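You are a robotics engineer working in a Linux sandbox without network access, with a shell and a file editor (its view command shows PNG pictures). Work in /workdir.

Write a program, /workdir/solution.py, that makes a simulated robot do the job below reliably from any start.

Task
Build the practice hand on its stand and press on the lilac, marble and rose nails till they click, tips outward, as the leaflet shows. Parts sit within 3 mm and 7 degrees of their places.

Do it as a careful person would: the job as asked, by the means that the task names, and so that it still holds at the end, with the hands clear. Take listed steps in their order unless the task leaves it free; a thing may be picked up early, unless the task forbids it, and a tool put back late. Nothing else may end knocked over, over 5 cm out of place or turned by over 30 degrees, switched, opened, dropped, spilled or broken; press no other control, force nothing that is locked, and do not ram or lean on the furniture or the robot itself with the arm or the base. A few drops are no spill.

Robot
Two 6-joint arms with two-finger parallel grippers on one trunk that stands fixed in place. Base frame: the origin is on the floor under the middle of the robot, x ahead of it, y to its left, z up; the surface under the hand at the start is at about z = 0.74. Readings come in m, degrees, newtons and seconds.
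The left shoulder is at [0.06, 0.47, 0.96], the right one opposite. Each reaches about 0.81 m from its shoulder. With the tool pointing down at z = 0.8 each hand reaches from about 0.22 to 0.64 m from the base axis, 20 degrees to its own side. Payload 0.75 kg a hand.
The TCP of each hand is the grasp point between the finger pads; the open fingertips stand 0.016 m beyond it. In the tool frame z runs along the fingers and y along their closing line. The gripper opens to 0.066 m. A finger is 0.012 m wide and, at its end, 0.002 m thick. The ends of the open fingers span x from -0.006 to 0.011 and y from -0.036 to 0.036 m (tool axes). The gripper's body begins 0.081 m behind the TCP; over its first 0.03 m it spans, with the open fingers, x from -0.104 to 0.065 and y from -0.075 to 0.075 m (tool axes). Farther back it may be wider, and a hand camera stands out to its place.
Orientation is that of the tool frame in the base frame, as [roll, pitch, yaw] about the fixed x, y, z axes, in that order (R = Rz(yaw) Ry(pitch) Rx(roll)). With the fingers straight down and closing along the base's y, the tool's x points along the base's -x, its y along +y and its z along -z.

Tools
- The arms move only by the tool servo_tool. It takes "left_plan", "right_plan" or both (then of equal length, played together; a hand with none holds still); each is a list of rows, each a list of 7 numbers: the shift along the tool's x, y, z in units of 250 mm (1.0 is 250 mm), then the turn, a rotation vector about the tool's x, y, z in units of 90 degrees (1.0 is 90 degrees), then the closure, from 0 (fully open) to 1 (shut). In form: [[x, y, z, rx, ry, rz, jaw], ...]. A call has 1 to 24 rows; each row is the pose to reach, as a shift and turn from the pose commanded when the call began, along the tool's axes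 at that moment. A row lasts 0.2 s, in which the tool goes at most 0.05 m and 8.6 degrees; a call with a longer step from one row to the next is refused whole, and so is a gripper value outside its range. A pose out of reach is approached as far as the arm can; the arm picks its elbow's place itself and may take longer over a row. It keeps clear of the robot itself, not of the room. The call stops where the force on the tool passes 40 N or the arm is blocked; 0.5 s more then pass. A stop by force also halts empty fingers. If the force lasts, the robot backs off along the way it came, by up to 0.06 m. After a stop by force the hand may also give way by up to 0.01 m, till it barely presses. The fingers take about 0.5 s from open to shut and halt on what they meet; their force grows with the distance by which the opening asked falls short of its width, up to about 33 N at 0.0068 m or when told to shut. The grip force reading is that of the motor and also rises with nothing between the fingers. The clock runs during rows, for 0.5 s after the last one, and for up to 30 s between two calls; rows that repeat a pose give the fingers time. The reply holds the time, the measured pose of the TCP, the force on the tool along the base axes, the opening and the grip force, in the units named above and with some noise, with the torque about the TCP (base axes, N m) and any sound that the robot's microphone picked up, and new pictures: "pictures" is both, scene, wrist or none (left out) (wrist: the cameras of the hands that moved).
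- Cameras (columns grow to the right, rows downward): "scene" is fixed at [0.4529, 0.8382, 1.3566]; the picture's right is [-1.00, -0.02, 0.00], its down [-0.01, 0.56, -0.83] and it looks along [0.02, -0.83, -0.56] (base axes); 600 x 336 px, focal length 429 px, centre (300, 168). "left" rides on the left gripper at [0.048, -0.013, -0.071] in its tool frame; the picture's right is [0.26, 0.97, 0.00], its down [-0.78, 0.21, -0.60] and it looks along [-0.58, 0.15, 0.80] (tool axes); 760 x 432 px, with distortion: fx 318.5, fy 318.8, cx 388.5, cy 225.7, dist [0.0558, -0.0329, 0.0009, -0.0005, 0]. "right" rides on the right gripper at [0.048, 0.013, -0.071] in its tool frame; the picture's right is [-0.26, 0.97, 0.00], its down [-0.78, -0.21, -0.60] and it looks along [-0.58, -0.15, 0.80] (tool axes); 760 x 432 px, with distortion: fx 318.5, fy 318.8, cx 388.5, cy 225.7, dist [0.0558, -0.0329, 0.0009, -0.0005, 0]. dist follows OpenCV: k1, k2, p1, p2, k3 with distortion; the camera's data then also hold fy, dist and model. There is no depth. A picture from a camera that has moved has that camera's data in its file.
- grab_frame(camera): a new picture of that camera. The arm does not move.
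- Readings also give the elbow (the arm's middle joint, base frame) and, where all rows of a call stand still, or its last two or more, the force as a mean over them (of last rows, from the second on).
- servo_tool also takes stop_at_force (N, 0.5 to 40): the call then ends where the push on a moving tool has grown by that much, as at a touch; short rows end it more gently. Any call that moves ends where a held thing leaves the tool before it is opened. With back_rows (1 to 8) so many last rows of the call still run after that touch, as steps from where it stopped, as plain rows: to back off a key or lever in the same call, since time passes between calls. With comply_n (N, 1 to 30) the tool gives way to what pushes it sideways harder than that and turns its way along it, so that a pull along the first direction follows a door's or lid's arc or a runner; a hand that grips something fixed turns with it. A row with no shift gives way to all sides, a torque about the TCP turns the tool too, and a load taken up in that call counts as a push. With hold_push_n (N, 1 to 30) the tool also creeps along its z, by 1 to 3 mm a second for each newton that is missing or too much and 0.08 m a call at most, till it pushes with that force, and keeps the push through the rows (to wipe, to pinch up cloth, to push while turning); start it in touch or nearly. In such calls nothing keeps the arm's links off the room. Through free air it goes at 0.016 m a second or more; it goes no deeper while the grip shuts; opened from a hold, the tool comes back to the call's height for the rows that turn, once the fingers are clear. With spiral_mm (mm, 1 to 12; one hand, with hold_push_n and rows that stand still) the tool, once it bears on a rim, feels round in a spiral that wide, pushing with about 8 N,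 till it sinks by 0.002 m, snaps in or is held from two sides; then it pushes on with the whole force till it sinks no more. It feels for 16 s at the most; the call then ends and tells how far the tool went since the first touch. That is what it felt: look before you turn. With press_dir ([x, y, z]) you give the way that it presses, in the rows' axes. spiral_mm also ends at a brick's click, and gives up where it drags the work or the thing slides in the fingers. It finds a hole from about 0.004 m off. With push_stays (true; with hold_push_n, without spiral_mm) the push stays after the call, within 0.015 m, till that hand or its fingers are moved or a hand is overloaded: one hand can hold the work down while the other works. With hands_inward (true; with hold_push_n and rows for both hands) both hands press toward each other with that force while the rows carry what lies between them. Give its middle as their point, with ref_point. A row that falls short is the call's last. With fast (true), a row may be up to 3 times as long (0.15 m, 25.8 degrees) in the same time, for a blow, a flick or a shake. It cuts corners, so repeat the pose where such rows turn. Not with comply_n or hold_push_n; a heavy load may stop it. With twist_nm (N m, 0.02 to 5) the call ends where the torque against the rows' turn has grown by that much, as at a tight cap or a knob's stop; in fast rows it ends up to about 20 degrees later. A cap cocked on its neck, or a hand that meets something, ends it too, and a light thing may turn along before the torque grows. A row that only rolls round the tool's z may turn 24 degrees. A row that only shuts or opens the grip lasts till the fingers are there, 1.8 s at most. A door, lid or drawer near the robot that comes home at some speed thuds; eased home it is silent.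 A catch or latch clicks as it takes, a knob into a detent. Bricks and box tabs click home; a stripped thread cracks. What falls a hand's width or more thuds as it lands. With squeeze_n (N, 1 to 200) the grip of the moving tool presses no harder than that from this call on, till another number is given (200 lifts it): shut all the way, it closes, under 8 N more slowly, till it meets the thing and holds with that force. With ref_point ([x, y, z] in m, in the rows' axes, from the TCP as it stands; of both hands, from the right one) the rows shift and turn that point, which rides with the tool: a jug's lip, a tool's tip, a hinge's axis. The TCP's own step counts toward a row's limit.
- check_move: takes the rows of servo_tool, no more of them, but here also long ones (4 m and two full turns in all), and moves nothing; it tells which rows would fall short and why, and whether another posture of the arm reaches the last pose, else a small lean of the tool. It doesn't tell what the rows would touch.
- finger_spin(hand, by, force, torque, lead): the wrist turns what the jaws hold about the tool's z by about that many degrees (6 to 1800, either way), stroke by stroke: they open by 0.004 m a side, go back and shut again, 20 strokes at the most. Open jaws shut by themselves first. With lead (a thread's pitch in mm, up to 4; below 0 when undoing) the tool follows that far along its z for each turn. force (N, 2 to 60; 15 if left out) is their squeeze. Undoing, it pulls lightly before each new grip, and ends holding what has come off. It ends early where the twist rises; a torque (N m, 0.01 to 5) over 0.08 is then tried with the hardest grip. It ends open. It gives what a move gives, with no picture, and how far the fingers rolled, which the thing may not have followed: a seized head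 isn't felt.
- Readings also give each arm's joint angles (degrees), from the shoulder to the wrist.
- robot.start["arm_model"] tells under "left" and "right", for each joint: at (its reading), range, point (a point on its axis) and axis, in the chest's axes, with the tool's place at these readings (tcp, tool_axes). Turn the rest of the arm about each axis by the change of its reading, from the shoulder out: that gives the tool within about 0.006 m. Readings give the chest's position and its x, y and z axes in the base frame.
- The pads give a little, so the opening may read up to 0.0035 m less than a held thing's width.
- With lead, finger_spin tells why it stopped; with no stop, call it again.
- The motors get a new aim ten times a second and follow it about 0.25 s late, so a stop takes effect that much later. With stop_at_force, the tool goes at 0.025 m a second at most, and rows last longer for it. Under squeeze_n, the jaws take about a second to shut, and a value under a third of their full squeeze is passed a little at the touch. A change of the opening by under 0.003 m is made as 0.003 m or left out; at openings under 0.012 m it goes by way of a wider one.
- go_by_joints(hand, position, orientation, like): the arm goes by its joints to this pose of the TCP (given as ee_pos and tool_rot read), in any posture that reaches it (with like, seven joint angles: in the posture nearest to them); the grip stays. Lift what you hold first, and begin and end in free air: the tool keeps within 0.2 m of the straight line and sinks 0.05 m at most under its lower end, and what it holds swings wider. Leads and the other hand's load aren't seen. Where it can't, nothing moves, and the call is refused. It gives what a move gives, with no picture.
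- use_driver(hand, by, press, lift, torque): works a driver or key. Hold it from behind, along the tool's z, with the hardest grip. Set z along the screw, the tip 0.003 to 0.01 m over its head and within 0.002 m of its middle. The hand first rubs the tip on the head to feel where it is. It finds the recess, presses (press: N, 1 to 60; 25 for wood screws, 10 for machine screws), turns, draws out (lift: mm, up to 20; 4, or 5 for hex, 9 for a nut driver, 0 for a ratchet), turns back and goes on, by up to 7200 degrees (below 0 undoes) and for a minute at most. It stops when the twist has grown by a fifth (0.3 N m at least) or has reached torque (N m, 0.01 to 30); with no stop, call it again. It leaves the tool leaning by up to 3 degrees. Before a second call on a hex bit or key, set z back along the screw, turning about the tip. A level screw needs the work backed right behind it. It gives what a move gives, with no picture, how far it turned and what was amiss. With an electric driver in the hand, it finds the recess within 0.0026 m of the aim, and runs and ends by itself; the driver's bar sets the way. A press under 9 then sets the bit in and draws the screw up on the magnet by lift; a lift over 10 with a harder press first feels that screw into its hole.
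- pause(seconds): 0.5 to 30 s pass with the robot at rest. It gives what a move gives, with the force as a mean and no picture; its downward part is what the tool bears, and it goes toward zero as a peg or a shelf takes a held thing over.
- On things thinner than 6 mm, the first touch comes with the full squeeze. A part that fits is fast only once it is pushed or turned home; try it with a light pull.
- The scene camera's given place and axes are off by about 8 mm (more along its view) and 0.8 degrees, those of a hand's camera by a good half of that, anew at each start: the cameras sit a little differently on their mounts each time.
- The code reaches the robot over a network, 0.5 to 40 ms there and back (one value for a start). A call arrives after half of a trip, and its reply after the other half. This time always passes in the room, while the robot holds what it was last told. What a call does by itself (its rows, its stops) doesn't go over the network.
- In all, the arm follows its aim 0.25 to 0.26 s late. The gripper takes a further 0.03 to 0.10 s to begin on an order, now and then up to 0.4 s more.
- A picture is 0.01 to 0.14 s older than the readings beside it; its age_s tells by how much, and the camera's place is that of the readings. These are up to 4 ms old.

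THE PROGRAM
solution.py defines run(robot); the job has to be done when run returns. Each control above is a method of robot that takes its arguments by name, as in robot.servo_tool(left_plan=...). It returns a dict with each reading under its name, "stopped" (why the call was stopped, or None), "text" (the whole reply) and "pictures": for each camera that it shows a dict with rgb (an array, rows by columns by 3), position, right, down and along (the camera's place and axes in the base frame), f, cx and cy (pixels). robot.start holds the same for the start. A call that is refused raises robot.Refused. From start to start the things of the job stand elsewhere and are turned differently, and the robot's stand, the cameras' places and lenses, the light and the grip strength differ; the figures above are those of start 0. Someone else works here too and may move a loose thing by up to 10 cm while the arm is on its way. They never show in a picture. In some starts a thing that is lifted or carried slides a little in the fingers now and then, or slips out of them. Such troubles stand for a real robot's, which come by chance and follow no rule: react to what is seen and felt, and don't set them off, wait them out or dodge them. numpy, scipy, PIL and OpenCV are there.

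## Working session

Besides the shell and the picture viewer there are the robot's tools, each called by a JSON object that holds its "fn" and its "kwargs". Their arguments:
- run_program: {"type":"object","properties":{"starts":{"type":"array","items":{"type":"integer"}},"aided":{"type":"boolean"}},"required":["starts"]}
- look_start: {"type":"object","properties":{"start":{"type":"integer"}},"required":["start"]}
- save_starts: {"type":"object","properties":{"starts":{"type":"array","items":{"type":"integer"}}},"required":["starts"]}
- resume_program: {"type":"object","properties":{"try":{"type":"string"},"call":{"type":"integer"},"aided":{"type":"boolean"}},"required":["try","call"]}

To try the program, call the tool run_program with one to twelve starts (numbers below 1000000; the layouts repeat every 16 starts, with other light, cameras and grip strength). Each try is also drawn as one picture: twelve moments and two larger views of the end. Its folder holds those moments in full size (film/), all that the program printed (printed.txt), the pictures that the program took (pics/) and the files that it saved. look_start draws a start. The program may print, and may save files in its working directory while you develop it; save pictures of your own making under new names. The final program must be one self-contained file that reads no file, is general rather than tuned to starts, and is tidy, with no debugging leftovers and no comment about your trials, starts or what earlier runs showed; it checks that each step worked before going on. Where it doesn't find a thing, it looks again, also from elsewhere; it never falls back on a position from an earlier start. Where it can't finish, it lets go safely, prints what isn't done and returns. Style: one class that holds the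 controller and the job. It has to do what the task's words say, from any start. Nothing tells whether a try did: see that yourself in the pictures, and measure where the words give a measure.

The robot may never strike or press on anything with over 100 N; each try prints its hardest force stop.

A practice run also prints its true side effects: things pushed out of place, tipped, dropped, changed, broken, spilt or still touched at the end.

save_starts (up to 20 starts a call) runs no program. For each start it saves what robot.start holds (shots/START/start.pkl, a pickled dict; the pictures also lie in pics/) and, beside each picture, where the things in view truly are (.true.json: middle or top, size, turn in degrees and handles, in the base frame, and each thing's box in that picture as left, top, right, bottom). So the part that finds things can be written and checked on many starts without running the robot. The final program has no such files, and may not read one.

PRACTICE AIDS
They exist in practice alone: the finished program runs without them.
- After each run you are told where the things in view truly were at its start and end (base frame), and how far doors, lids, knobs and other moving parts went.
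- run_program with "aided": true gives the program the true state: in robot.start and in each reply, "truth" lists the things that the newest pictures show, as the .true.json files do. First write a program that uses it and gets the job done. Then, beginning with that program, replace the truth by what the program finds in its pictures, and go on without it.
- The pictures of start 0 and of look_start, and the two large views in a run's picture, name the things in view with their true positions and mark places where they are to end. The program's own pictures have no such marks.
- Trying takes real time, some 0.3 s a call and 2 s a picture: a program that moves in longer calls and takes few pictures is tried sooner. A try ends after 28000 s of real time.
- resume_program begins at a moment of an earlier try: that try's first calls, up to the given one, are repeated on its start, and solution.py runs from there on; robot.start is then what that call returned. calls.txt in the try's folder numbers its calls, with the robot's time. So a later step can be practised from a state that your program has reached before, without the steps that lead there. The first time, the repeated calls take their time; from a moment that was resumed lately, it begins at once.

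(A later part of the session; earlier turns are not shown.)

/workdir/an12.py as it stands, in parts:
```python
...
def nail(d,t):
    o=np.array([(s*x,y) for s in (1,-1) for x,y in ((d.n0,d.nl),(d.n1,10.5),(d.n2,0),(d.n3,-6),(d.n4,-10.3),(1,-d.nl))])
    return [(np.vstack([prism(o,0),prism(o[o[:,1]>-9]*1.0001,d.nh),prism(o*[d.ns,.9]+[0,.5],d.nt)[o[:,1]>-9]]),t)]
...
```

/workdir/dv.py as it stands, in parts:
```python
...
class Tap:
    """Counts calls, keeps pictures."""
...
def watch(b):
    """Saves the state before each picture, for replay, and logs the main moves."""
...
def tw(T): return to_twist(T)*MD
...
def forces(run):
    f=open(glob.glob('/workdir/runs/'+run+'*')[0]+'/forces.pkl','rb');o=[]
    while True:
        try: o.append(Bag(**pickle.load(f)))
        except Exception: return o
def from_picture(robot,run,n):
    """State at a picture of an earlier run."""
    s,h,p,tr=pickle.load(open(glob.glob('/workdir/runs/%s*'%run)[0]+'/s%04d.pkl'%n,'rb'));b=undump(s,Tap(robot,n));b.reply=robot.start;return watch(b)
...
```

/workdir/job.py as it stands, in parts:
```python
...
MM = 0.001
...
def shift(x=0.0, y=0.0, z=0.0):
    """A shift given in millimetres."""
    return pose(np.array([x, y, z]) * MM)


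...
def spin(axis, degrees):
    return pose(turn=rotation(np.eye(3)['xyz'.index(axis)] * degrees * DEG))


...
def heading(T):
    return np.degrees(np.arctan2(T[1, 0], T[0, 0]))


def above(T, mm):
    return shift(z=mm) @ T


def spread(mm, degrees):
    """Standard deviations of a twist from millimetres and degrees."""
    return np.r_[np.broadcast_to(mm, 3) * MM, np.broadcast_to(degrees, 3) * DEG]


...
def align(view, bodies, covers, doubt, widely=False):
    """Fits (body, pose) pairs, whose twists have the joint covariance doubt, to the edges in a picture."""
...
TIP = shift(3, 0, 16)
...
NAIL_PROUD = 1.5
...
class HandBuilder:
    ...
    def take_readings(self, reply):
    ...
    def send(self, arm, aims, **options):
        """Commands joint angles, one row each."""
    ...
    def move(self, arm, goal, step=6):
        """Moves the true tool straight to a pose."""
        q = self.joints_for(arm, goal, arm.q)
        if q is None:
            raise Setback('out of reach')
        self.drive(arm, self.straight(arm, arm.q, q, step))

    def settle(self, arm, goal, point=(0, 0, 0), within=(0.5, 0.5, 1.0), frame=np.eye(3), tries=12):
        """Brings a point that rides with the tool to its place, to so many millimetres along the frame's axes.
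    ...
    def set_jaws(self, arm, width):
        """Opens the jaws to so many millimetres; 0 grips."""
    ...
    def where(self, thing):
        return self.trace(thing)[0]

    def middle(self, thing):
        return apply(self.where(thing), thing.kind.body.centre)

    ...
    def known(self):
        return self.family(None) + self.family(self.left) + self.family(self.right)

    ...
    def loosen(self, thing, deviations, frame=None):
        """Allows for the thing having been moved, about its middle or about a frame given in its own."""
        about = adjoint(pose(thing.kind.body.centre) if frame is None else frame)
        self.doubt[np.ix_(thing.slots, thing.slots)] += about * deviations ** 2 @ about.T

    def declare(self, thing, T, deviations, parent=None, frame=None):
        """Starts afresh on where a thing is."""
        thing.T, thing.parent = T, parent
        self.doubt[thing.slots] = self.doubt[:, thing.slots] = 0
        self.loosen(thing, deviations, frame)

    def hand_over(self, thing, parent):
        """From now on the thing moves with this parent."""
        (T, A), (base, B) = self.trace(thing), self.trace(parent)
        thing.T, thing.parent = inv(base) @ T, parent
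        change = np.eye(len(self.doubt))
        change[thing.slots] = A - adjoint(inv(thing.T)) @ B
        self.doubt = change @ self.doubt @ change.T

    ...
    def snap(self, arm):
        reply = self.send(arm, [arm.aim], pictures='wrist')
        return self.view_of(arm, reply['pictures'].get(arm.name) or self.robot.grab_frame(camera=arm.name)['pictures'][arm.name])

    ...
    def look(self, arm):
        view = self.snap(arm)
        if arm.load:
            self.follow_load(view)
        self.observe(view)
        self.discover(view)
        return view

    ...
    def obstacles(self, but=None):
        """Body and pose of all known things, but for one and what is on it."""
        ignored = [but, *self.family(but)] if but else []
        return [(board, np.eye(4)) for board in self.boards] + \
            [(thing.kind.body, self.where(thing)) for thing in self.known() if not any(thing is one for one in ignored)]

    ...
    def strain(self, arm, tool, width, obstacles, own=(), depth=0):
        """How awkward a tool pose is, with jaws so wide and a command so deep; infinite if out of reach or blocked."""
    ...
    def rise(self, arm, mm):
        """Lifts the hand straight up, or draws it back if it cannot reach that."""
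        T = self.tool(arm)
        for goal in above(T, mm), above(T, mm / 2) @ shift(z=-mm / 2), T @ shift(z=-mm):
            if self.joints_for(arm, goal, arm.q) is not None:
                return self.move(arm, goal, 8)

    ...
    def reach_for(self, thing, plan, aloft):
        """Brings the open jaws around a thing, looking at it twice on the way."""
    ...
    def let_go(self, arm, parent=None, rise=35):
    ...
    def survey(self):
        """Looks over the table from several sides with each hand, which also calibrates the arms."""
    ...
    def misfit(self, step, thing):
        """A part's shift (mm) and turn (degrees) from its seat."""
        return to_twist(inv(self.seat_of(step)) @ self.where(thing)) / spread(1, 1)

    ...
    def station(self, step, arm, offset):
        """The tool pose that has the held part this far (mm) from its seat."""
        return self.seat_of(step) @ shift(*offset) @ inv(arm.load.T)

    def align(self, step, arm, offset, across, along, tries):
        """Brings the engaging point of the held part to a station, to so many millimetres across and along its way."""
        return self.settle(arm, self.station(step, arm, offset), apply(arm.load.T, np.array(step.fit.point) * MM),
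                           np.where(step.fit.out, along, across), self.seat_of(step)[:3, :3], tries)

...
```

{"fn": "resume_program", "kwargs": {"try": "041_start59", "call": 364, "aided": true}}

```text
start 59: the program crashed; ended at 794 s after 32 calls; force stops 1, the hardest at 40 N; side effects: hand palm is still touched; hand nail ring is still touched; picture: runs/046_start59/film.png
truly, at the start (base frame, m): hand stand middle [0.519, 0.012, 0.759], turned -95.0 degrees; purple cradle bar middle [0.327, 0.221, 0.756], turned 72.0 degrees; practice palm middle [0.487, 0.257, 0.758], turned 125.0 degrees; long practice finger middle [0.583, -0.231, 0.748], turned -30.0 degrees; practice thumb middle [0.473, -0.125, 0.755], turned -72.0 degrees; medium practice finger middle [0.487, -0.22, 0.754], turned -90.0 degrees; short practice finger middle [0.495, -0.26, 0.754], turned -90.0 degrees; medium practice finger middle [0.461, -0.34, 0.751], turned -125.0 degrees; marble nail middle [0.372, -0.14, 0.76], turned -90.0 degrees; lilac nail middle [0.372, -0.18, 0.76], turned -90.0 degrees; rose nail middle [0.372, -0.22, 0.76], turned -90.0 degrees; marble nail middle [0.372, -0.26, 0.76], turned -90.0 degrees; lilac nail middle [0.372, -0.3, 0.76], turned -90.0 degrees; finger board middle [0.445, -0.22, 0.749], turned -90.0 degrees; palm board middle [0.413, 0.238, 0.743], turned -81.0 degrees; leaflet middle [0.768, 0.011, 0.873], turned -97.0 degrees
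truly, at the end (base frame, m): hand stand middle [0.463, 0.04, 0.759], turned -95.0 degrees; purple cradle bar middle [0.399, 0.055, 0.76], turned -95.0 degrees; practice palm middle [0.491, 0.042, 0.778], turned -95.0 degrees; long practice finger middle [0.389, 0.04, 0.775], turned -86.0 degrees; practice thumb middle [0.456, -0.011, 0.779], turned -43.0 degrees; medium practice finger middle [0.402, 0.015, 0.778], turned -75.0 degrees; short practice finger middle [0.417, 0.093, 0.775], turned -115.0 degrees; medium practice finger middle [0.401, 0.07, 0.775], turned -102.0 degrees; marble nail middle [0.345, 0.038, 0.78], turned -87.0 degrees; lilac nail middle [0.371, -0.18, 0.76], turned -90.0 degrees; rose nail middle [0.371, -0.22, 0.76], turned -90.0 degrees; marble nail middle [0.371, -0.26, 0.76], turned -90.0 degrees; lilac nail middle [0.371, -0.3, 0.76], turned -90.0 degrees; palm board middle [0.413, 0.238, 0.743], turned -81.0 degrees; finger board middle [0.445, -0.22, 0.749], turned -90.0 degrees; leaflet middle [0.768, 0.011, 0.873], turned -97.0 degrees
5.579002575047153
aligned 12.6 [-0.3, -1.9, -0.7] 782.99 [0.347, 0.038, 0.784] -88.0 2 [0.781, 0.787] 0
0 12.6 [-0.3, -2.7, 1.8] 781.76 [0.347, 0.038, 0.783] -87.0 2 [0.78, 0.786] 0
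1 12.6 [0.6, 3.1, 5.1] 781.53 [0.346, 0.038, 0.783] -87.0 2 [0.78, 0.786] 0
2 12.399999999999999 [-0.9, -7.7, 8.8] 780.84 [0.346, 0.038, 0.782] -87.0 4 [0.779, 0.785] 0
3 12.399999999999999 [5.0, 8.4, 16.3] 779.06 [0.346, 0.038, 0.78] -87.0 13 [0.774, 0.785] 0
4 12.399999999999999 [4.3, 6.3, 20.4] 778.71 [0.345, 0.038, 0.779] -87.0 13 [0.774, 0.785] 0
5 12.399999999999999 [5.9, 10.4, 28.8] 778.30 [0.345, 0.038, 0.779] -87.0 14 [0.773, 0.785] 0
6 12.200000000000001 [0.6, -5.1, 29.2] 778.23 [0.345, 0.038, 0.779] -87.0 14 [0.773, 0.785] 0
Traceback (most recent call last):
  File "solution.py", line 17, in run
    b.press(arm,goal,lowest_corner(goal),3 if arm.push<4 else 5);pic(k)
    ~~~~~~~^^^^^^^^^^^^^^^^^^^^^^^^^^^^^^^^^^^^^^^^^^^^^^^^^^^^^
  File "/workdir/dv.py", line 86, in g
    try: r=f(*a,**k)
           ~^^^^^^^^
  File "/workdir/job.py", line 860, in press
    reply = self.send(arm, [arm.aim + step * k / 3 + kick for k in (1, 2, 3, 3, 3)] + [arm.aim + step])
  File "/workdir/dv.py", line 78, in send2
    try: return send(arm,aims,**k)
                ~~~~^^^^^^^^^^^^^^
  File "/workdir/job.py", line 761, in send
    raise Setback(f'the {arm.name} hand was stopped')
job.Setback: the right hand was stopped
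```

```bash
cd /workdir && cat > solution.py <<'E'
import sys; sys.path.insert(0,'/workdir')
from dv import *
def run(robot):
    b=from_picture(robot,'041_start59',361);b.robot.n=364
    F=[c for c in forces('041_start59') if c.n==364][0];arm=b.right;b.take_readings(robot.start);arm.aim=F.aims[-1]
    st=b.now=b.steps['middle nail'];nail=arm.load;hold=inv(nail.T)
    def tr():
        T=b.reply['truth'];t=min([t for t in T if 'marble' in t['name']],key=lambda t:abs(t['centre'][1]-.04));f=[t for t in T if 'long' in t['name']][0]
        return '%s y%.0f t%.0f ft%.1f'%((np.array(t['centre'])-f['centre'])*1e3,t['yaw']-f['yaw'],t['tilt'],np.mean(t['foot_top_z'])*1e3)
    for z in (3.2,3.2,3.2,3.2,4,4,4,4,3.2,3.2,5,5,5,6,6,2,2,2,1.5,1.5,1.5):
        b.move(arm,b.station(st,arm,(0,-1,7)));b.watch(arm,0.3)
        b.align(st,arm,(0,0,z),0.5,0.5,12);e=b.misfit(st,nail);b.snap(arm);t0=tr()
        b.let_go(arm,st.on.thing,15)
        flat = shift(*nail.T[:2, 3] / MM, st.seat[2, 3] / MM + NAIL_PROUD) @ spin('z', heading(nail.T))
        b.declare(nail, flat, spread((1, 1, 0.3), (1, 1, 3)), nail.parent)
        b.look(arm);print(z,e[:4],t0,'->',tr(),b.misfit(st,nail)[[0,1,2,5]],'%.2f'%nail.hit)
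        if not nail.seen: break
        b.set_jaws(arm,28);g=b.where(nail)@shift(z=.3)@hold
        b.move(arm,above(g,2),5);b.settle(arm,g,TIP[:3,3],(.8,.8,.5),tries=6);b.set_jaws(arm,0)
        b.hand_over(nail,arm);arm.load=nail;b.loosen(nail,spread((0.7,2,0.7),(4,1.5,4)),inv(nail.T)@TIP)
E
```

```text
(no output)
```

{"fn": "resume_program", "kwargs": {"try": "041_start59", "call": 364, "aided": true}}

```text
start 59: the program ran to its end; ended at 754 s after 9 calls; force stops 0; side effects: none; picture: runs/047_start59/film.png
truly, at the start (base frame, m): hand stand middle [0.519, 0.012, 0.759], turned -95.0 degrees; purple cradle bar middle [0.327, 0.221, 0.756], turned 72.0 degrees; practice palm middle [0.487, 0.257, 0.758], turned 125.0 degrees; long practice finger middle [0.583, -0.231, 0.748], turned -30.0 degrees; practice thumb middle [0.473, -0.125, 0.755], turned -72.0 degrees; medium practice finger middle [0.487, -0.22, 0.754], turned -90.0 degrees; short practice finger middle [0.495, -0.26, 0.754], turned -90.0 degrees; medium practice finger middle [0.461, -0.34, 0.751], turned -125.0 degrees; marble nail middle [0.372, -0.14, 0.76], turned -90.0 degrees; lilac nail middle [0.372, -0.18, 0.76], turned -90.0 degrees; rose nail middle [0.372, -0.22, 0.76], turned -90.0 degrees; marble nail middle [0.372, -0.26, 0.76], turned -90.0 degrees; lilac nail middle [0.372, -0.3, 0.76], turned -90.0 degrees; finger board middle [0.445, -0.22, 0.749], turned -90.0 degrees; palm board middle [0.413, 0.238, 0.743], turned -81.0 degrees; leaflet middle [0.768, 0.011, 0.873], turned -97.0 degrees
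truly, at the end (base frame, m): hand stand middle [0.463, 0.04, 0.759], turned -95.0 degrees; purple cradle bar middle [0.399, 0.055, 0.76], turned -95.0 degrees; practice palm middle [0.491, 0.042, 0.776], turned -95.0 degrees; long practice finger middle [0.392, 0.039, 0.775], turned -86.0 degrees; practice thumb middle [0.456, -0.011, 0.775], turned -43.0 degrees; medium practice finger middle [0.403, 0.014, 0.775], turned -75.0 degrees; short practice finger middle [0.417, 0.092, 0.775], turned -115.0 degrees; medium practice finger middle [0.401, 0.069, 0.775], turned -102.0 degrees; marble nail middle [0.347, 0.072, 0.742], turned 118.0 degrees; lilac nail middle [0.371, -0.18, 0.76], turned -90.0 degrees; rose nail middle [0.371, -0.22, 0.76], turned -90.0 degrees; marble nail middle [0.371, -0.26, 0.76], turned -90.0 degrees; lilac nail middle [0.371, -0.3, 0.76], turned -90.0 degrees; palm board middle [0.413, 0.238, 0.743], turned -81.0 degrees; finger board middle [0.445, -0.22, 0.749], turned -90.0 degrees; leaflet middle [0.768, 0.011, 0.873], turned -97.0 degrees
3.2 [-0.3 -0.7  3.9 -1.3] [-45.   1.   8.] y-2 t2 ft783.5 -> [-45.  33. -33.] y204 t174 ft742.5 [-0.2 -0.6  1.5  0.2] 0.00
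```

```bash
cd /workdir && cat > solution.py <<'E'
import sys; sys.path.insert(0,'/workdir')
from dv import *
def run(robot):
    b=from_picture(robot,'041_start59',361);b.robot.n=364
    F=[c for c in forces('041_start59') if c.n==364][0];arm=b.right;b.take_readings(robot.start);arm.aim=F.aims[-1]
    st=b.now=b.steps['middle nail'];nail=arm.load;hold=inv(nail.T)
    def tr():
        T=b.reply['truth'];t=min([t for t in T if 'marble' in t['name']],key=lambda t:abs(t['centre'][1]-.04));f=[t for t in T if 'long' in t['name']][0]
        return '%s y%.0f t%.0f ft%.1f'%((np.array(t['centre'])-f['centre'])*1e3,t['yaw']-f['yaw'],t['tilt'],np.mean(t['foot_top_z'])*1e3)
    def pic(tag): b.snap(arm);print(tag,'%.1f'%arm.width,b.reply['right_finger_force'],tr())
    pic('held')
    for n in (12,6,3,1):
        b.send(arm,[arm.aim]*4,squeeze_n=n);pic(n)
    b.set_jaws(arm,28);pic('open')
E
```

```text
(no output)
```

{"fn": "resume_program", "kwargs": {"try": "041_start59", "call": 364, "aided": true}}

```text
start 59: the program ran to its end; ended at 754 s after 11 calls; force stops 0; side effects: none; picture: runs/048_start59/film.png
truly, at the start (base frame, m): hand stand middle [0.519, 0.012, 0.759], turned -95.0 degrees; purple cradle bar middle [0.327, 0.221, 0.756], turned 72.0 degrees; practice palm middle [0.487, 0.257, 0.758], turned 125.0 degrees; long practice finger middle [0.583, -0.231, 0.748], turned -30.0 degrees; practice thumb middle [0.473, -0.125, 0.755], turned -72.0 degrees; medium practice finger middle [0.487, -0.22, 0.754], turned -90.0 degrees; short practice finger middle [0.495, -0.26, 0.754], turned -90.0 degrees; medium practice finger middle [0.461, -0.34, 0.751], turned -125.0 degrees; marble nail middle [0.372, -0.14, 0.76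], turned -90.0 degrees; lilac nail middle [0.372, -0.18, 0.76], turned -90.0 degrees; rose nail middle [0.372, -0.22, 0.76], turned -90.0 degrees; marble nail middle [0.372, -0.26, 0.76], turned -90.0 degrees; lilac nail middle [0.372, -0.3, 0.76], turned -90.0 degrees; finger board middle [0.445, -0.22, 0.749], turned -90.0 degrees; palm board middle [0.413, 0.238, 0.743], turned -81.0 degrees; leaflet middle [0.768, 0.011, 0.873], turned -97.0 degrees
truly, at the end (base frame, m): hand stand middle [0.463, 0.04, 0.759], turned -95.0 degrees; purple cradle bar middle [0.399, 0.055, 0.76], turned -95.0 degrees; practice palm middle [0.491, 0.042, 0.776], turned -95.0 degrees; long practice finger middle [0.393, 0.04, 0.775], turned -86.0 degrees; practice thumb middle [0.456, -0.011, 0.775], turned -43.0 degrees; medium practice finger middle [0.403, 0.014, 0.775], turned -75.0 degrees; short practice finger middle [0.417, 0.093, 0.775], turned -115.0 degrees; medium practice finger middle [0.401, 0.069, 0.775], turned -102.0 degrees; lilac nail middle [0.371, -0.18, 0.76], turned -90.0 degrees; rose nail middle [0.371, -0.22, 0.76], turned -90.0 degrees; marble nail middle [0.371, -0.26, 0.76], turned -90.0 degrees; lilac nail middle [0.371, -0.3, 0.76], turned -90.0 degrees; palm board middle [0.413, 0.238, 0.743], turned -81.0 degrees; finger board middle [0.445, -0.22, 0.749], turned -90.0 degrees; leaflet middle [0.768, 0.011, 0.873], turned -97.0 degrees
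held 12.6 32.9 [-45.   0.   7.] y-2 t1 ft781.5
12 12.9 14.1 [-46.   0.   7.] y-2 t1 ft781.5
6 13.1 7.6 [-46.  -1.   7.] y-2 t1 ft781.5
3 13.3 4.2 [-46.   0.   7.] y-2 t1 ft782.0
1 13.6 3.4 [-46.   0.   7.] y-2 t1 ft782.5
open 28.5 0.0 [ -22. -300.  -15.] y-4 t0 ft760.5
```

```bash
cd /workdir && ls runs/048_start59/pics runs/047_start59/pics | head -40 && python3 - <<'E'
import cv2,glob,numpy as np
ims=[]
for r in ('048','045','047'):
  for f in sorted(glob.glob('runs/%s_start59/pics/*right.png'%r)):
    im=cv2.imread(f)[::-1,::-1];c=im[110:230,300:420];c=cv2.resize(c,None,fx=3,fy=3,interpolation=cv2.INTER_CUBIC).copy();c=np.clip(c*1.6,0,255).astype(np.uint8);cv2.putText(c,r+f[-14:-10],(3,14),0,.5,(0,255,255));ims.append(c)
ims=ims[:12]
while len(ims)%4: ims.append(ims[0]*0)
cv2.imwrite('v/a.png',np.vstack([np.hstack(ims[i:i+4]) for i in range(0,len(ims),4)]))
E
```

```text
runs/047_start59/pics:
417_right.json
417_right.png
420_right.json
420_right.png
424_right.json
424_right.png

runs/048_start59/pics:
416_right.json
416_right.png
418_right.json
418_right.png
420_right.json
420_right.png
422_right.json
422_right.png
424_right.json
424_right.png
426_right.json
426_right.png
```

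View /workdir/v/a.png

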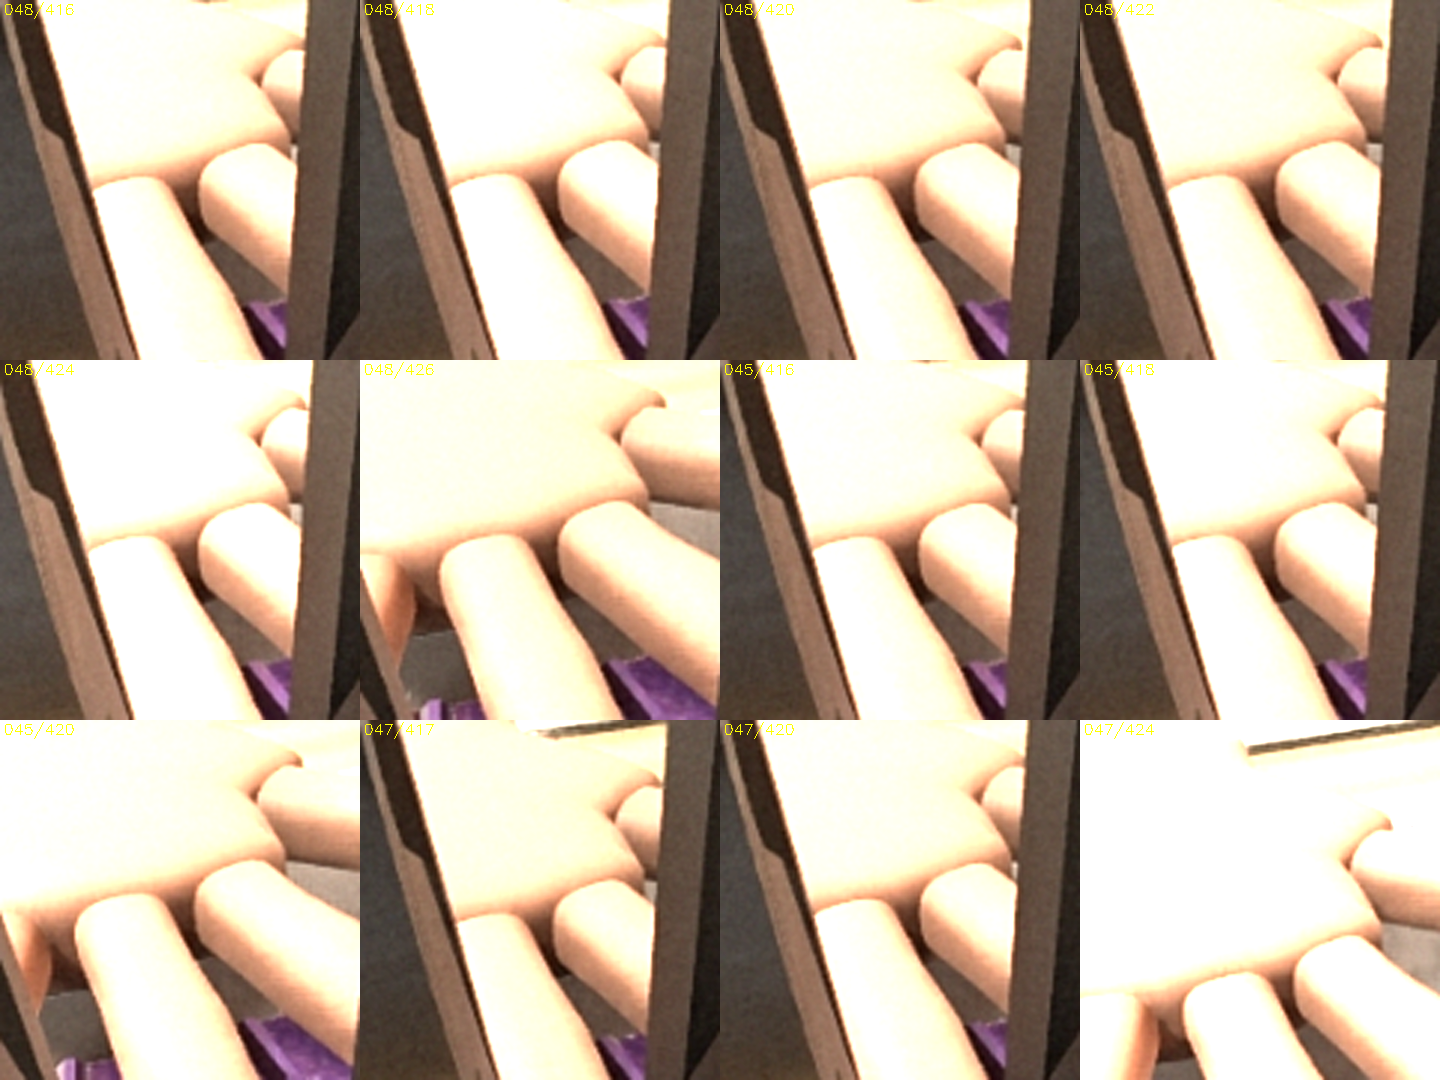

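```bash
cd /workdir && python3 - <<'E'
import cv2,glob,numpy as np
ims=[]
for r in ('048','045','047'):
  for f in sorted(glob.glob('runs/%s_start59/pics/*right.png'%r)):
    im=cv2.imread(f)[::-1,::-1];c=im[205:325,315:435];c=cv2.resize(c,None,fx=3,fy=3,interpolation=cv2.INTER_CUBIC).copy();c=(255*(c/255.)**.7).astype(np.uint8);cv2.putText(c,r+f[-14:-10],(3,14),0,.5,(0,255,255));ims.append(c)
ims=ims[:12]
while len(ims)%4: ims.append(ims[0]*0)
cv2.imwrite('v/a.png',np.vstack([np.hstack(ims[i:i+4]) for i in range(0,len(ims),4)]))
E
```

```text
(no output)
```

View /workdir/v/a.png

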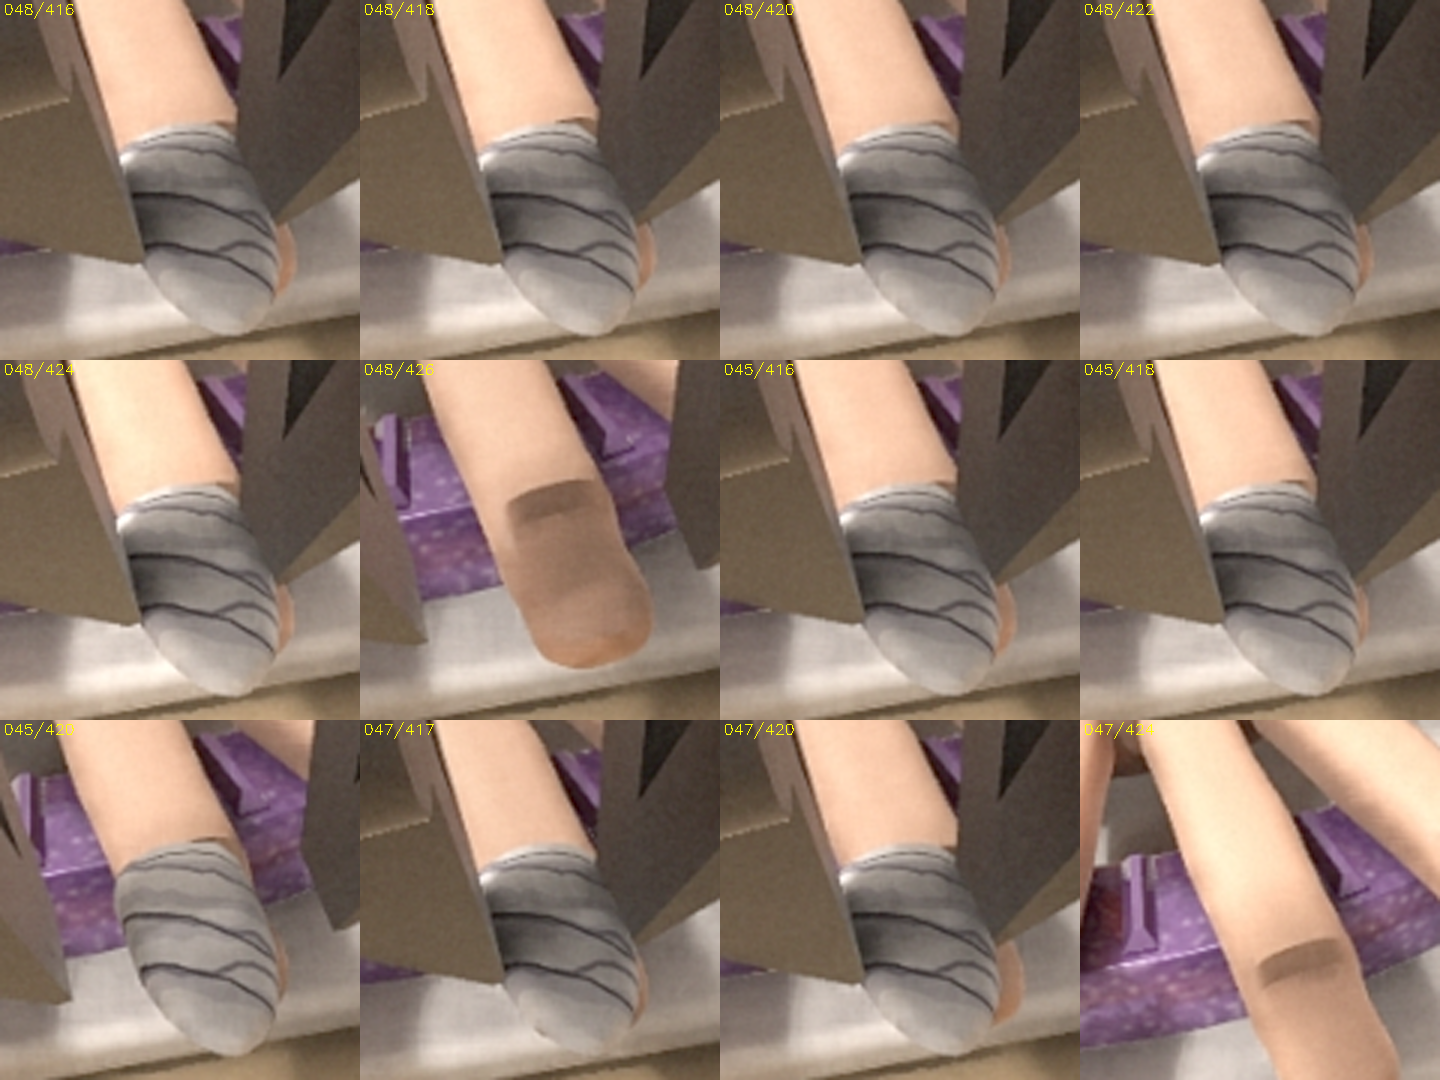

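```bash
cd /workdir && cat > solution.py <<'E'
import sys; sys.path.insert(0,'/workdir')
from dv import *
def run(robot):
    b=HandBuilder(Tap(robot));b.robot.say=lambda *a:None;b.survey();arm=b.right;rng=np.random.default_rng(int(os.getcwd().split('start')[1]));out=open('cyc.txt','w')
    S=[(200,28),(8,28),(200,46),(4,28),(200,28),(15,28)];k=int(rng.integers(6))
    for nail in sorted([t for t in b.known() if t.kind.group=='nail'],key=lambda t:-b.middle(t)[1]):
        def tr():
            c=[t for t in b.reply['truth'] if t['name']==nail.kind.name];t=min(c,key=lambda t:norm(home[:3,3]-t['centre'])) if c else None
            return np.r_[np.array(t['centre'])*1e3,t['yaw'],t['tilt']] if t else np.zeros(5)
        try:
            g=min((g for g in nail.kind.grips if not g.askew and np.isfinite(b.strain(arm,b.where(nail)@g.T,22,b.obstacles(nail)))),key=lambda g:g.cost+g.crowding)
            b.reach_for(nail,Bag(arm=arm,grip=g,hold=g.T),False);home=b.where(nail)
            for c in range(14):
                k+=1;n,w=S[k%6];d=rng.normal(0,[.4,1,.5,2]);hold=shift(*d[:3])@spin('z',d[3])@g.T
                b.settle(arm,b.where(nail)@hold,TIP[:3,3],(.8,.8,.7),tries=4)
                arm.jaw=1.;b.send(arm,[arm.aim]*6,squeeze_n=n);b.send(arm,[arm.aim]*2);width=arm.width;f=b.reply['right_finger_force']
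                if width<8: print('missed',n,file=out);break
                b.hand_over(nail,arm);arm.load=nail;b.loosen(nail,spread((0.7,2,0.7),(4,1.5,4)),inv(nail.T)@TIP)
                b.move(arm,above(home,2.5)@inv(nail.T));b.look(arm)
                b.settle(arm,above(home,.5)@inv(nail.T),nail.T[:3,3],(.6,.6,.6),tries=4);b.snap(arm);t0=tr();e=tw(g.T@nail.T)
                arm.load=None;b.hand_over(nail,None);b.set_jaws(arm,w);b.loosen(nail,spread((1,1,1),(1,1,4)));b.look(arm);t1=tr()
                print(n,w,nail.kind.name[:4],'%.1f %.1f'%(width,f),*np.round(e,1),'|',*(t1-t0).round(),file=out,flush=True)
                if norm((t1-t0)[:3])>5 or t1[4]>6 or nail.T is None: break
                if w>28: b.set_jaws(arm,28)
        except (Setback,ValueError) as e: print('setback',e,file=out,flush=True)
        if arm.load: arm.load=None;b.hand_over(nail,None)
        b.set_jaws(arm,28);b.rise(arm,35)
E
```

```text
(no output)
```

{"fn": "run_program", "kwargs": {"starts": [49,51,53,57,59,56], "aided": true}}

```text
start 49: the program ran to its end; ended at 1275 s after 901 calls; force stops 0; side effects: none; picture: runs/049_start49/film.png
truly, at the start (base frame, m): hand stand middle [0.483, 0.049, 0.759], turned -92.0 degrees; purple cradle bar middle [0.336, 0.3, 0.755], turned -45.0 degrees; practice palm middle [0.515, 0.258, 0.758], turned -154.0 degrees; long practice finger middle [0.585, -0.119, 0.748], turned 170.0 degrees; practice thumb middle [0.496, -0.13, 0.755], turned -90.0 degrees; medium practice finger middle [0.487, -0.17, 0.754], turned -90.0 degrees; short practice finger middle [0.495, -0.21, 0.754], turned -90.0 degrees; medium practice finger middle [0.47, -0.302, 0.748], turned 121.0 degrees; marble nail middle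 [0.372, -0.09, 0.76], turned -90.0 degrees; lilac nail middle [0.372, -0.13, 0.76], turned -90.0 degrees; rose nail middle [0.372, -0.17, 0.76], turned -90.0 degrees; marble nail middle [0.372, -0.21, 0.76], turned -90.0 degrees; lilac nail middle [0.372, -0.25, 0.76], turned -90.0 degrees; finger board middle [0.445, -0.17, 0.749], turned -90.0 degrees
truly, at the end (base frame, m): hand stand middle [0.483, 0.049, 0.759], turned -92.0 degrees; purple cradle bar middle [0.336, 0.3, 0.755], turned -45.0 degrees; practice palm middle [0.515, 0.258, 0.758], turned -154.0 degrees; long practice finger middle [0.585, -0.119, 0.748], turned 170.0 degrees; practice thumb middle [0.497, -0.129, 0.755], turned -90.0 degrees; medium practice finger middle [0.488, -0.169, 0.754], turned -90.0 degrees; short practice finger middle [0.495, -0.209, 0.754], turned -90.0 degrees; medium practice finger middle [0.47, -0.302, 0.748], turned 121.0 degrees; marble nail middle [0.373, -0.088, 0.76], turned -91.0 degrees; lilac nail middle [0.372, -0.128, 0.76], turned -90.0 degrees; rose nail middle [0.372, -0.168, 0.76], turned -90.0 degrees; marble nail middle [0.372, -0.208, 0.76], turned -90.0 degrees; lilac nail middle [0.372, -0.248, 0.76], turned -88.0 degrees; finger board middle [0.445, -0.169, 0.749], turned -90.0 degrees; palm board middle [0.46, 0.275, 0.743], turned -90.0 degrees

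start 51: the program ran to its end; ended at 1244 s after 859 calls; force stops 0; side effects: none; picture: runs/049_start51/film.png
truly, at the start (base frame, m): hand stand middle [0.476, 0.068, 0.759], turned -87.0 degrees; purple cradle bar middle [0.286, 0.204, 0.754], turned 105.0 degrees; practice palm middle [0.493, 0.277, 0.758], turned -16.0 degrees; long practice finger middle [0.432, -0.09, 0.754], turned -90.0 degrees; practice thumb middle [0.446, -0.13, 0.755], turned -90.0 degrees; medium practice finger middle [0.437, -0.17, 0.754], turned -90.0 degrees; short practice finger middle [0.449, -0.211, 0.754], turned 77.0 degrees; medium practice finger middle [0.433, -0.299, 0.749], turned -53.0 degrees; marble nail middle [0.322, -0.09, 0.76], turned -90.0 degrees; lilac nail middle [0.322, -0.13, 0.76], turned -90.0 degrees; rose nail middle [0.322, -0.17, 0.76], turned -90.0 degrees; marble nail middle [0.322, -0.21, 0.76], turned -90.0 degrees; lilac nail middle [0.322, -0.25, 0.76], turned -90.0 degrees; finger board middle [0.395, -0.17, 0.749], turned -90.0 degrees; palm board middle [0.41, 0.275, 0.743], turned -90.0 degrees
truly, at the end (base frame, m): hand stand middle [0.476, 0.068, 0.759], turned -87.0 degrees; purple cradle bar middle [0.286, 0.204, 0.754], turned 105.0 degrees; practice palm middle [0.493, 0.277, 0.758], turned -16.0 degrees; long practice finger middle [0.431, -0.091, 0.754], turned -90.0 degrees; practice thumb middle [0.445, -0.131, 0.755], turned -89.0 degrees; medium practice finger middle [0.437, -0.171, 0.754], turned -90.0 degrees; short practice finger middle [0.449, -0.212, 0.754], turned 77.0 degrees; medium practice finger middle [0.433, -0.3, 0.749], turned -54.0 degrees; marble nail middle [0.32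, -0.092, 0.76], turned -90.0 degrees; lilac nail middle [0.322, -0.131, 0.76], turned -89.0 degrees; rose nail middle [0.322, -0.173, 0.76], turned -89.0 degrees; marble nail middle [0.347, -0.213, 0.748], turned -90.0 degrees; lilac nail middle [0.322, -0.251, 0.76], turned -90.0 degrees; finger board middle [0.394, -0.171, 0.749], turned -90.0 degrees; palm board middle [0.41, 0.275, 0.743], turned -90.0 degrees

start 53: the program ran to its end; ended at 1119 s after 760 calls; force stops 0; side effects: none; picture: runs/049_start53/film.png
truly, at the start (base frame, m): hand stand middle [0.472, 0.053, 0.759], turned -84.0 degrees; purple cradle bar middle [0.317, 0.277, 0.756], turned -96.0 degrees; practice palm middle [0.453, 0.287, 0.758], turned 58.0 degrees; long practice finger middle [0.398, -0.089, 0.754], turned -88.0 degrees; practice thumb middle [0.532, -0.146, 0.749], turned 133.0 degrees; medium practice finger middle [0.437, -0.17, 0.754], turned -90.0 degrees; short practice finger middle [0.445, -0.21, 0.754], turned -90.0 degrees; medium practice finger middle [0.396, -0.266, 0.754], turned -113.0 degrees; marble nail middle [0.322, -0.09, 0.76], turned -90.0 degrees; lilac nail middle [0.322, -0.13, 0.76], turned -90.0 degrees; rose nail middle [0.322, -0.17, 0.76], turned -90.0 degrees; marble nail middle [0.322, -0.21, 0.76], turned -90.0 degrees; finger board middle [0.395, -0.17, 0.749], turned -90.0 degrees; palm board middle [0.394, 0.268, 0.743], turned -96.0 degrees; leaflet middle [0.748, 0.085, 0.873], turned -105.0 degrees
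truly, at the end (base frame, m): hand stand middle [0.472, 0.053, 0.759], turned -84.0 degrees; purple cradle bar middle [0.317, 0.277, 0.756], turned -96.0 degrees; practice palm middle [0.453, 0.287, 0.758], turned 58.0 degrees; long practice finger middle [0.397, -0.09, 0.754], turned -88.0 degrees; practice thumb middle [0.532, -0.146, 0.749], turned 133.0 degrees; medium practice finger middle [0.437, -0.17, 0.754], turned -90.0 degrees; short practice finger middle [0.445, -0.21, 0.754], turned -90.0 degrees; medium practice finger middle [0.396, -0.266, 0.754], turned -113.0 degrees; marble nail middle [0.322, -0.09, 0.76], turned -90.0 degrees; lilac nail middle [0.321, -0.131, 0.76], turned -90.0 degrees; rose nail middle [0.321, -0.17, 0.76], turned -89.0 degrees; marble nail middle [0.321, -0.21, 0.76], turned -90.0 degrees; lilac nail middle [0.321, -0.25, 0.76], turned -90.0 degrees; finger board middle [0.394, -0.17, 0.749], turned -90.0 degrees; palm board middle [0.394, 0.268, 0.743], turned -96.0 degrees

start 57: the program ran to its end; ended at 1247 s after 886 calls; force stops 0; side effects: none; picture: runs/049_start57/film.png
truly, at the start (base frame, m): hand stand middle [0.499, 0.011, 0.759], turned -82.0 degrees; purple cradle bar middle [0.334, 0.222, 0.756], turned -131.0 degrees; practice palm middle [0.502, 0.222, 0.758], turned 3.0 degrees; long practice finger middle [0.482, -0.14, 0.754], turned -90.0 degrees; practice thumb middle [0.496, -0.18, 0.755], turned -90.0 degrees; medium practice finger middle [0.58, -0.246, 0.748], turned 31.0 degrees; short practice finger middle [0.495, -0.26, 0.754], turned -90.0 degrees; medium practice finger middle [0.487, -0.3, 0.754], turned -90.0 degrees; marble nail middle [0.372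, -0.14, 0.76], turned -90.0 degrees; lilac nail middle [0.372, -0.18, 0.76], turned -90.0 degrees; rose nail middle [0.372, -0.22, 0.76], turned -90.0 degrees; marble nail middle [0.372, -0.26, 0.76], turned -90.0 degrees; lilac nail middle [0.372, -0.3, 0.76], turned -90.0 degrees; palm board middle [0.425, 0.225, 0.743], turned -97.0 degrees; finger board middle [0.445, -0.22, 0.749], turned -90.0 degrees
truly, at the end (base frame, m): hand stand middle [0.499, 0.011, 0.759], turned -82.0 degrees; purple cradle bar middle [0.334, 0.222, 0.756], turned -131.0 degrees; practice palm middle [0.502, 0.222, 0.758], turned 3.0 degrees; long practice finger middle [0.481, -0.14, 0.754], turned -90.0 degrees; practice thumb middle [0.495, -0.18, 0.755], turned -90.0 degrees; medium practice finger middle [0.58, -0.246, 0.748], turned 31.0 degrees; medium practice finger middle [0.487, -0.3, 0.754], turned -90.0 degrees; marble nail middle [0.372, -0.14, 0.76], turned -89.0 degrees; lilac nail middle [0.373, -0.181, 0.76], turned -88.0 degrees; rose nail middle [0.372, -0.221, 0.76], turned -90.0 degrees; marble nail middle [0.371, -0.26, 0.76], turned -90.0 degrees; lilac nail middle [0.371, -0.3, 0.76], turned -88.0 degrees; finger board middle [0.444, -0.22, 0.749], turned -90.0 degrees; palm board middle [0.425, 0.225, 0.743], turned -97.0 degrees

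start 59: the program ran to its end; ended at 1324 s after 934 calls; force stops 0; side effects: none; picture: runs/049_start59/film.png
truly, at the start (base frame, m): hand stand middle [0.519, 0.012, 0.759], turned -95.0 degrees; purple cradle bar middle [0.327, 0.221, 0.756], turned 72.0 degrees; practice palm middle [0.487, 0.257, 0.758], turned 125.0 degrees; long practice finger middle [0.583, -0.231, 0.748], turned -30.0 degrees; practice thumb middle [0.473, -0.125, 0.755], turned -72.0 degrees; medium practice finger middle [0.487, -0.22, 0.754], turned -90.0 degrees; short practice finger middle [0.495, -0.26, 0.754], turned -90.0 degrees; medium practice finger middle [0.461, -0.34, 0.751], turned -125.0 degrees; marble nail middle [0.372, -0.14, 0.76], turned -90.0 degrees; lilac nail middle [0.372, -0.18, 0.76], turned -90.0 degrees; rose nail middle [0.372, -0.22, 0.76], turned -90.0 degrees; marble nail middle [0.372, -0.26, 0.76], turned -90.0 degrees; lilac nail middle [0.372, -0.3, 0.76], turned -90.0 degrees; finger board middle [0.445, -0.22, 0.749], turned -90.0 degrees; palm board middle [0.413, 0.238, 0.743], turned -81.0 degrees; leaflet middle [0.768, 0.011, 0.873], turned -97.0 degrees
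truly, at the end (base frame, m): hand stand middle [0.519, 0.012, 0.759], turned -95.0 degrees; purple cradle bar middle [0.327, 0.221, 0.756], turned 72.0 degrees; practice palm middle [0.487, 0.257, 0.758], turned 125.0 degrees; long practice finger middle [0.583, -0.231, 0.748], turned -30.0 degrees; practice thumb middle [0.472, -0.126, 0.755], turned -71.0 degrees; medium practice finger middle [0.486, -0.22, 0.754], turned -90.0 degrees; short practice finger middle [0.494, -0.26, 0.754], turned -90.0 degrees; medium practice finger middle [0.46, -0.341, 0.751], turned -124.0 degrees; marble nail middle [0.371, -0.141, 0.76], turned -89.0 degrees; lilac nail middle [0.372, -0.181, 0.76], turned -91.0 degrees; rose nail middle [0.372, -0.221, 0.76], turned -89.0 degrees; marble nail middle [0.372, -0.261, 0.76], turned -89.0 degrees; lilac nail middle [0.372, -0.3, 0.76], turned -89.0 degrees; finger board middle [0.444, -0.221, 0.749], turned -90.0 degrees; palm board middle [0.413, 0.238, 0.743], turned -81.0 degrees

start 56: the program ran to its end; ended at 1266 s after 885 calls; force stops 0; side effects: none; picture: runs/049_start56/film.png
truly, at the start (base frame, m): hand stand middle [0.479, 0.049, 0.759], turned -87.0 degrees; purple cradle bar middle [0.317, 0.262, 0.756], turned 88.0 degrees; practice palm middle [0.465, 0.234, 0.758], turned 90.0 degrees; long practice finger middle [0.535, -0.165, 0.748], turned -146.0 degrees; practice thumb middle [0.446, -0.13, 0.755], turned -90.0 degrees; medium practice finger middle [0.437, -0.17, 0.754], turned -90.0 degrees; short practice finger middle [0.445, -0.21, 0.754], turned -90.0 degrees; medium practice finger middle [0.411, -0.292, 0.752], turned 49.0 degrees; marble nail middle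 [0.322, -0.09, 0.76], turned -90.0 degrees; lilac nail middle [0.322, -0.13, 0.76], turned -90.0 degrees; rose nail middle [0.322, -0.17, 0.76], turned -90.0 degrees; marble nail middle [0.322, -0.21, 0.76], turned -90.0 degrees; lilac nail middle [0.322, -0.25, 0.76], turned -90.0 degrees; finger board middle [0.395, -0.17, 0.749], turned -90.0 degrees; palm board middle [0.428, 0.248, 0.743], turned -89.0 degrees
truly, at the end (base frame, m): hand stand middle [0.479, 0.049, 0.759], turned -87.0 degrees; purple cradle bar middle [0.317, 0.262, 0.756], turned 88.0 degrees; practice palm middle [0.465, 0.234, 0.758], turned 90.0 degrees; long practice finger middle [0.535, -0.165, 0.748], turned -146.0 degrees; practice thumb middle [0.441, -0.138, 0.755], turned -87.0 degrees; medium practice finger middle [0.434, -0.179, 0.754], turned -86.0 degrees; short practice finger middle [0.445, -0.219, 0.754], turned -87.0 degrees; medium practice finger middle [0.406, -0.321, 0.749], turned -89.0 degrees; marble nail middle [0.31, -0.096, 0.748], turned -75.0 degrees; lilac nail middle [0.317, -0.14, 0.748], turned -69.0 degrees; rose nail middle [0.322, -0.18, 0.748], turned -85.0 degrees; marble nail middle [0.32, -0.22, 0.748], turned 87.0 degrees; lilac nail middle [0.322, -0.247, 0.748], turned 91.0 degrees; finger board middle [0.391, -0.187, 0.749], turned -85.0 degrees; palm board middle [0.428, 0.248, 0.743], turned -89.0 degrees
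```

```bash
cd /workdir && python3 - <<'E'
import glob,numpy as np,collections
R=collections.defaultdict(list)
for f in sorted(glob.glob('runs/049*/cyc.txt')):
    for l in open(f):
        p=l.split()
        if '|' not in p: print(f[14:16],l.strip());continue
        d=np.array(p[p.index('|')+1:],float);R[p[0],p[1]].append(np.r_[float(p[3]),d])
        if np.abs(d[:2]).max()>2 or abs(d[3])>4 or abs(d[4])>5: print(f[14:16],l.strip())
for k,v in R.items(): v=np.array(v);print(k,len(v),'w %.1f'%v[:,0].mean(),np.median(np.abs(v[:,1:]),0),np.percentile(np.abs(v[:,1:]),90,axis=0))
E
tail -3 runs/049_start56/cyc.txt
```

```text
49 200 28 lila 12.4 32.8 -0.3 -0.6 0.1 0.3 0.2 0.3 | 0.0 0.0 -1.0 1.0 -8.0
51 200 46 marb 12.6 32.6 0.0 1.6 0.4 -1.3 -2.8 -2.0 | 0.0 0.0 -1.0 0.0 -8.0
51 missed 4
56 200 28 lila 12.6 32.8 -0.3 -1.0 0.3 -0.5 -0.9 -0.7 | 0.0 1.0 -1.0 0.0 -6.0
56 missed 200
57 setback out of reach
('8', '28') 65 w 13.2 [0. 0. 1. 0. 1.] [0. 0. 1. 0. 2.]
('200', '46') 65 w 12.5 [0. 0. 1. 0. 1.] [0.  0.  1.  0.6 3. ]
('4', '28') 65 w 13.4 [0. 0. 1. 0. 0.] [0. 0. 1. 0. 2.]
('200', '28') 130 w 12.5 [0. 0. 1. 0. 1.] [0. 0. 1. 1. 3.]
('15', '28') 66 w 12.9 [0. 0. 1. 0. 1.] [0. 1. 1. 0. 2.]
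200 46 lila 12.9 33.1 -0.2 0.0 1.0 -1.2 0.8 3.4 | 0.0 0.0 -1.0 0.0 -2.0
4 28 lila 13.3 5.2 -0.2 -0.6 1.1 -1.7 0.8 1.0 | 0.0 0.0 -1.0 0.0 0.0
missed 200
```

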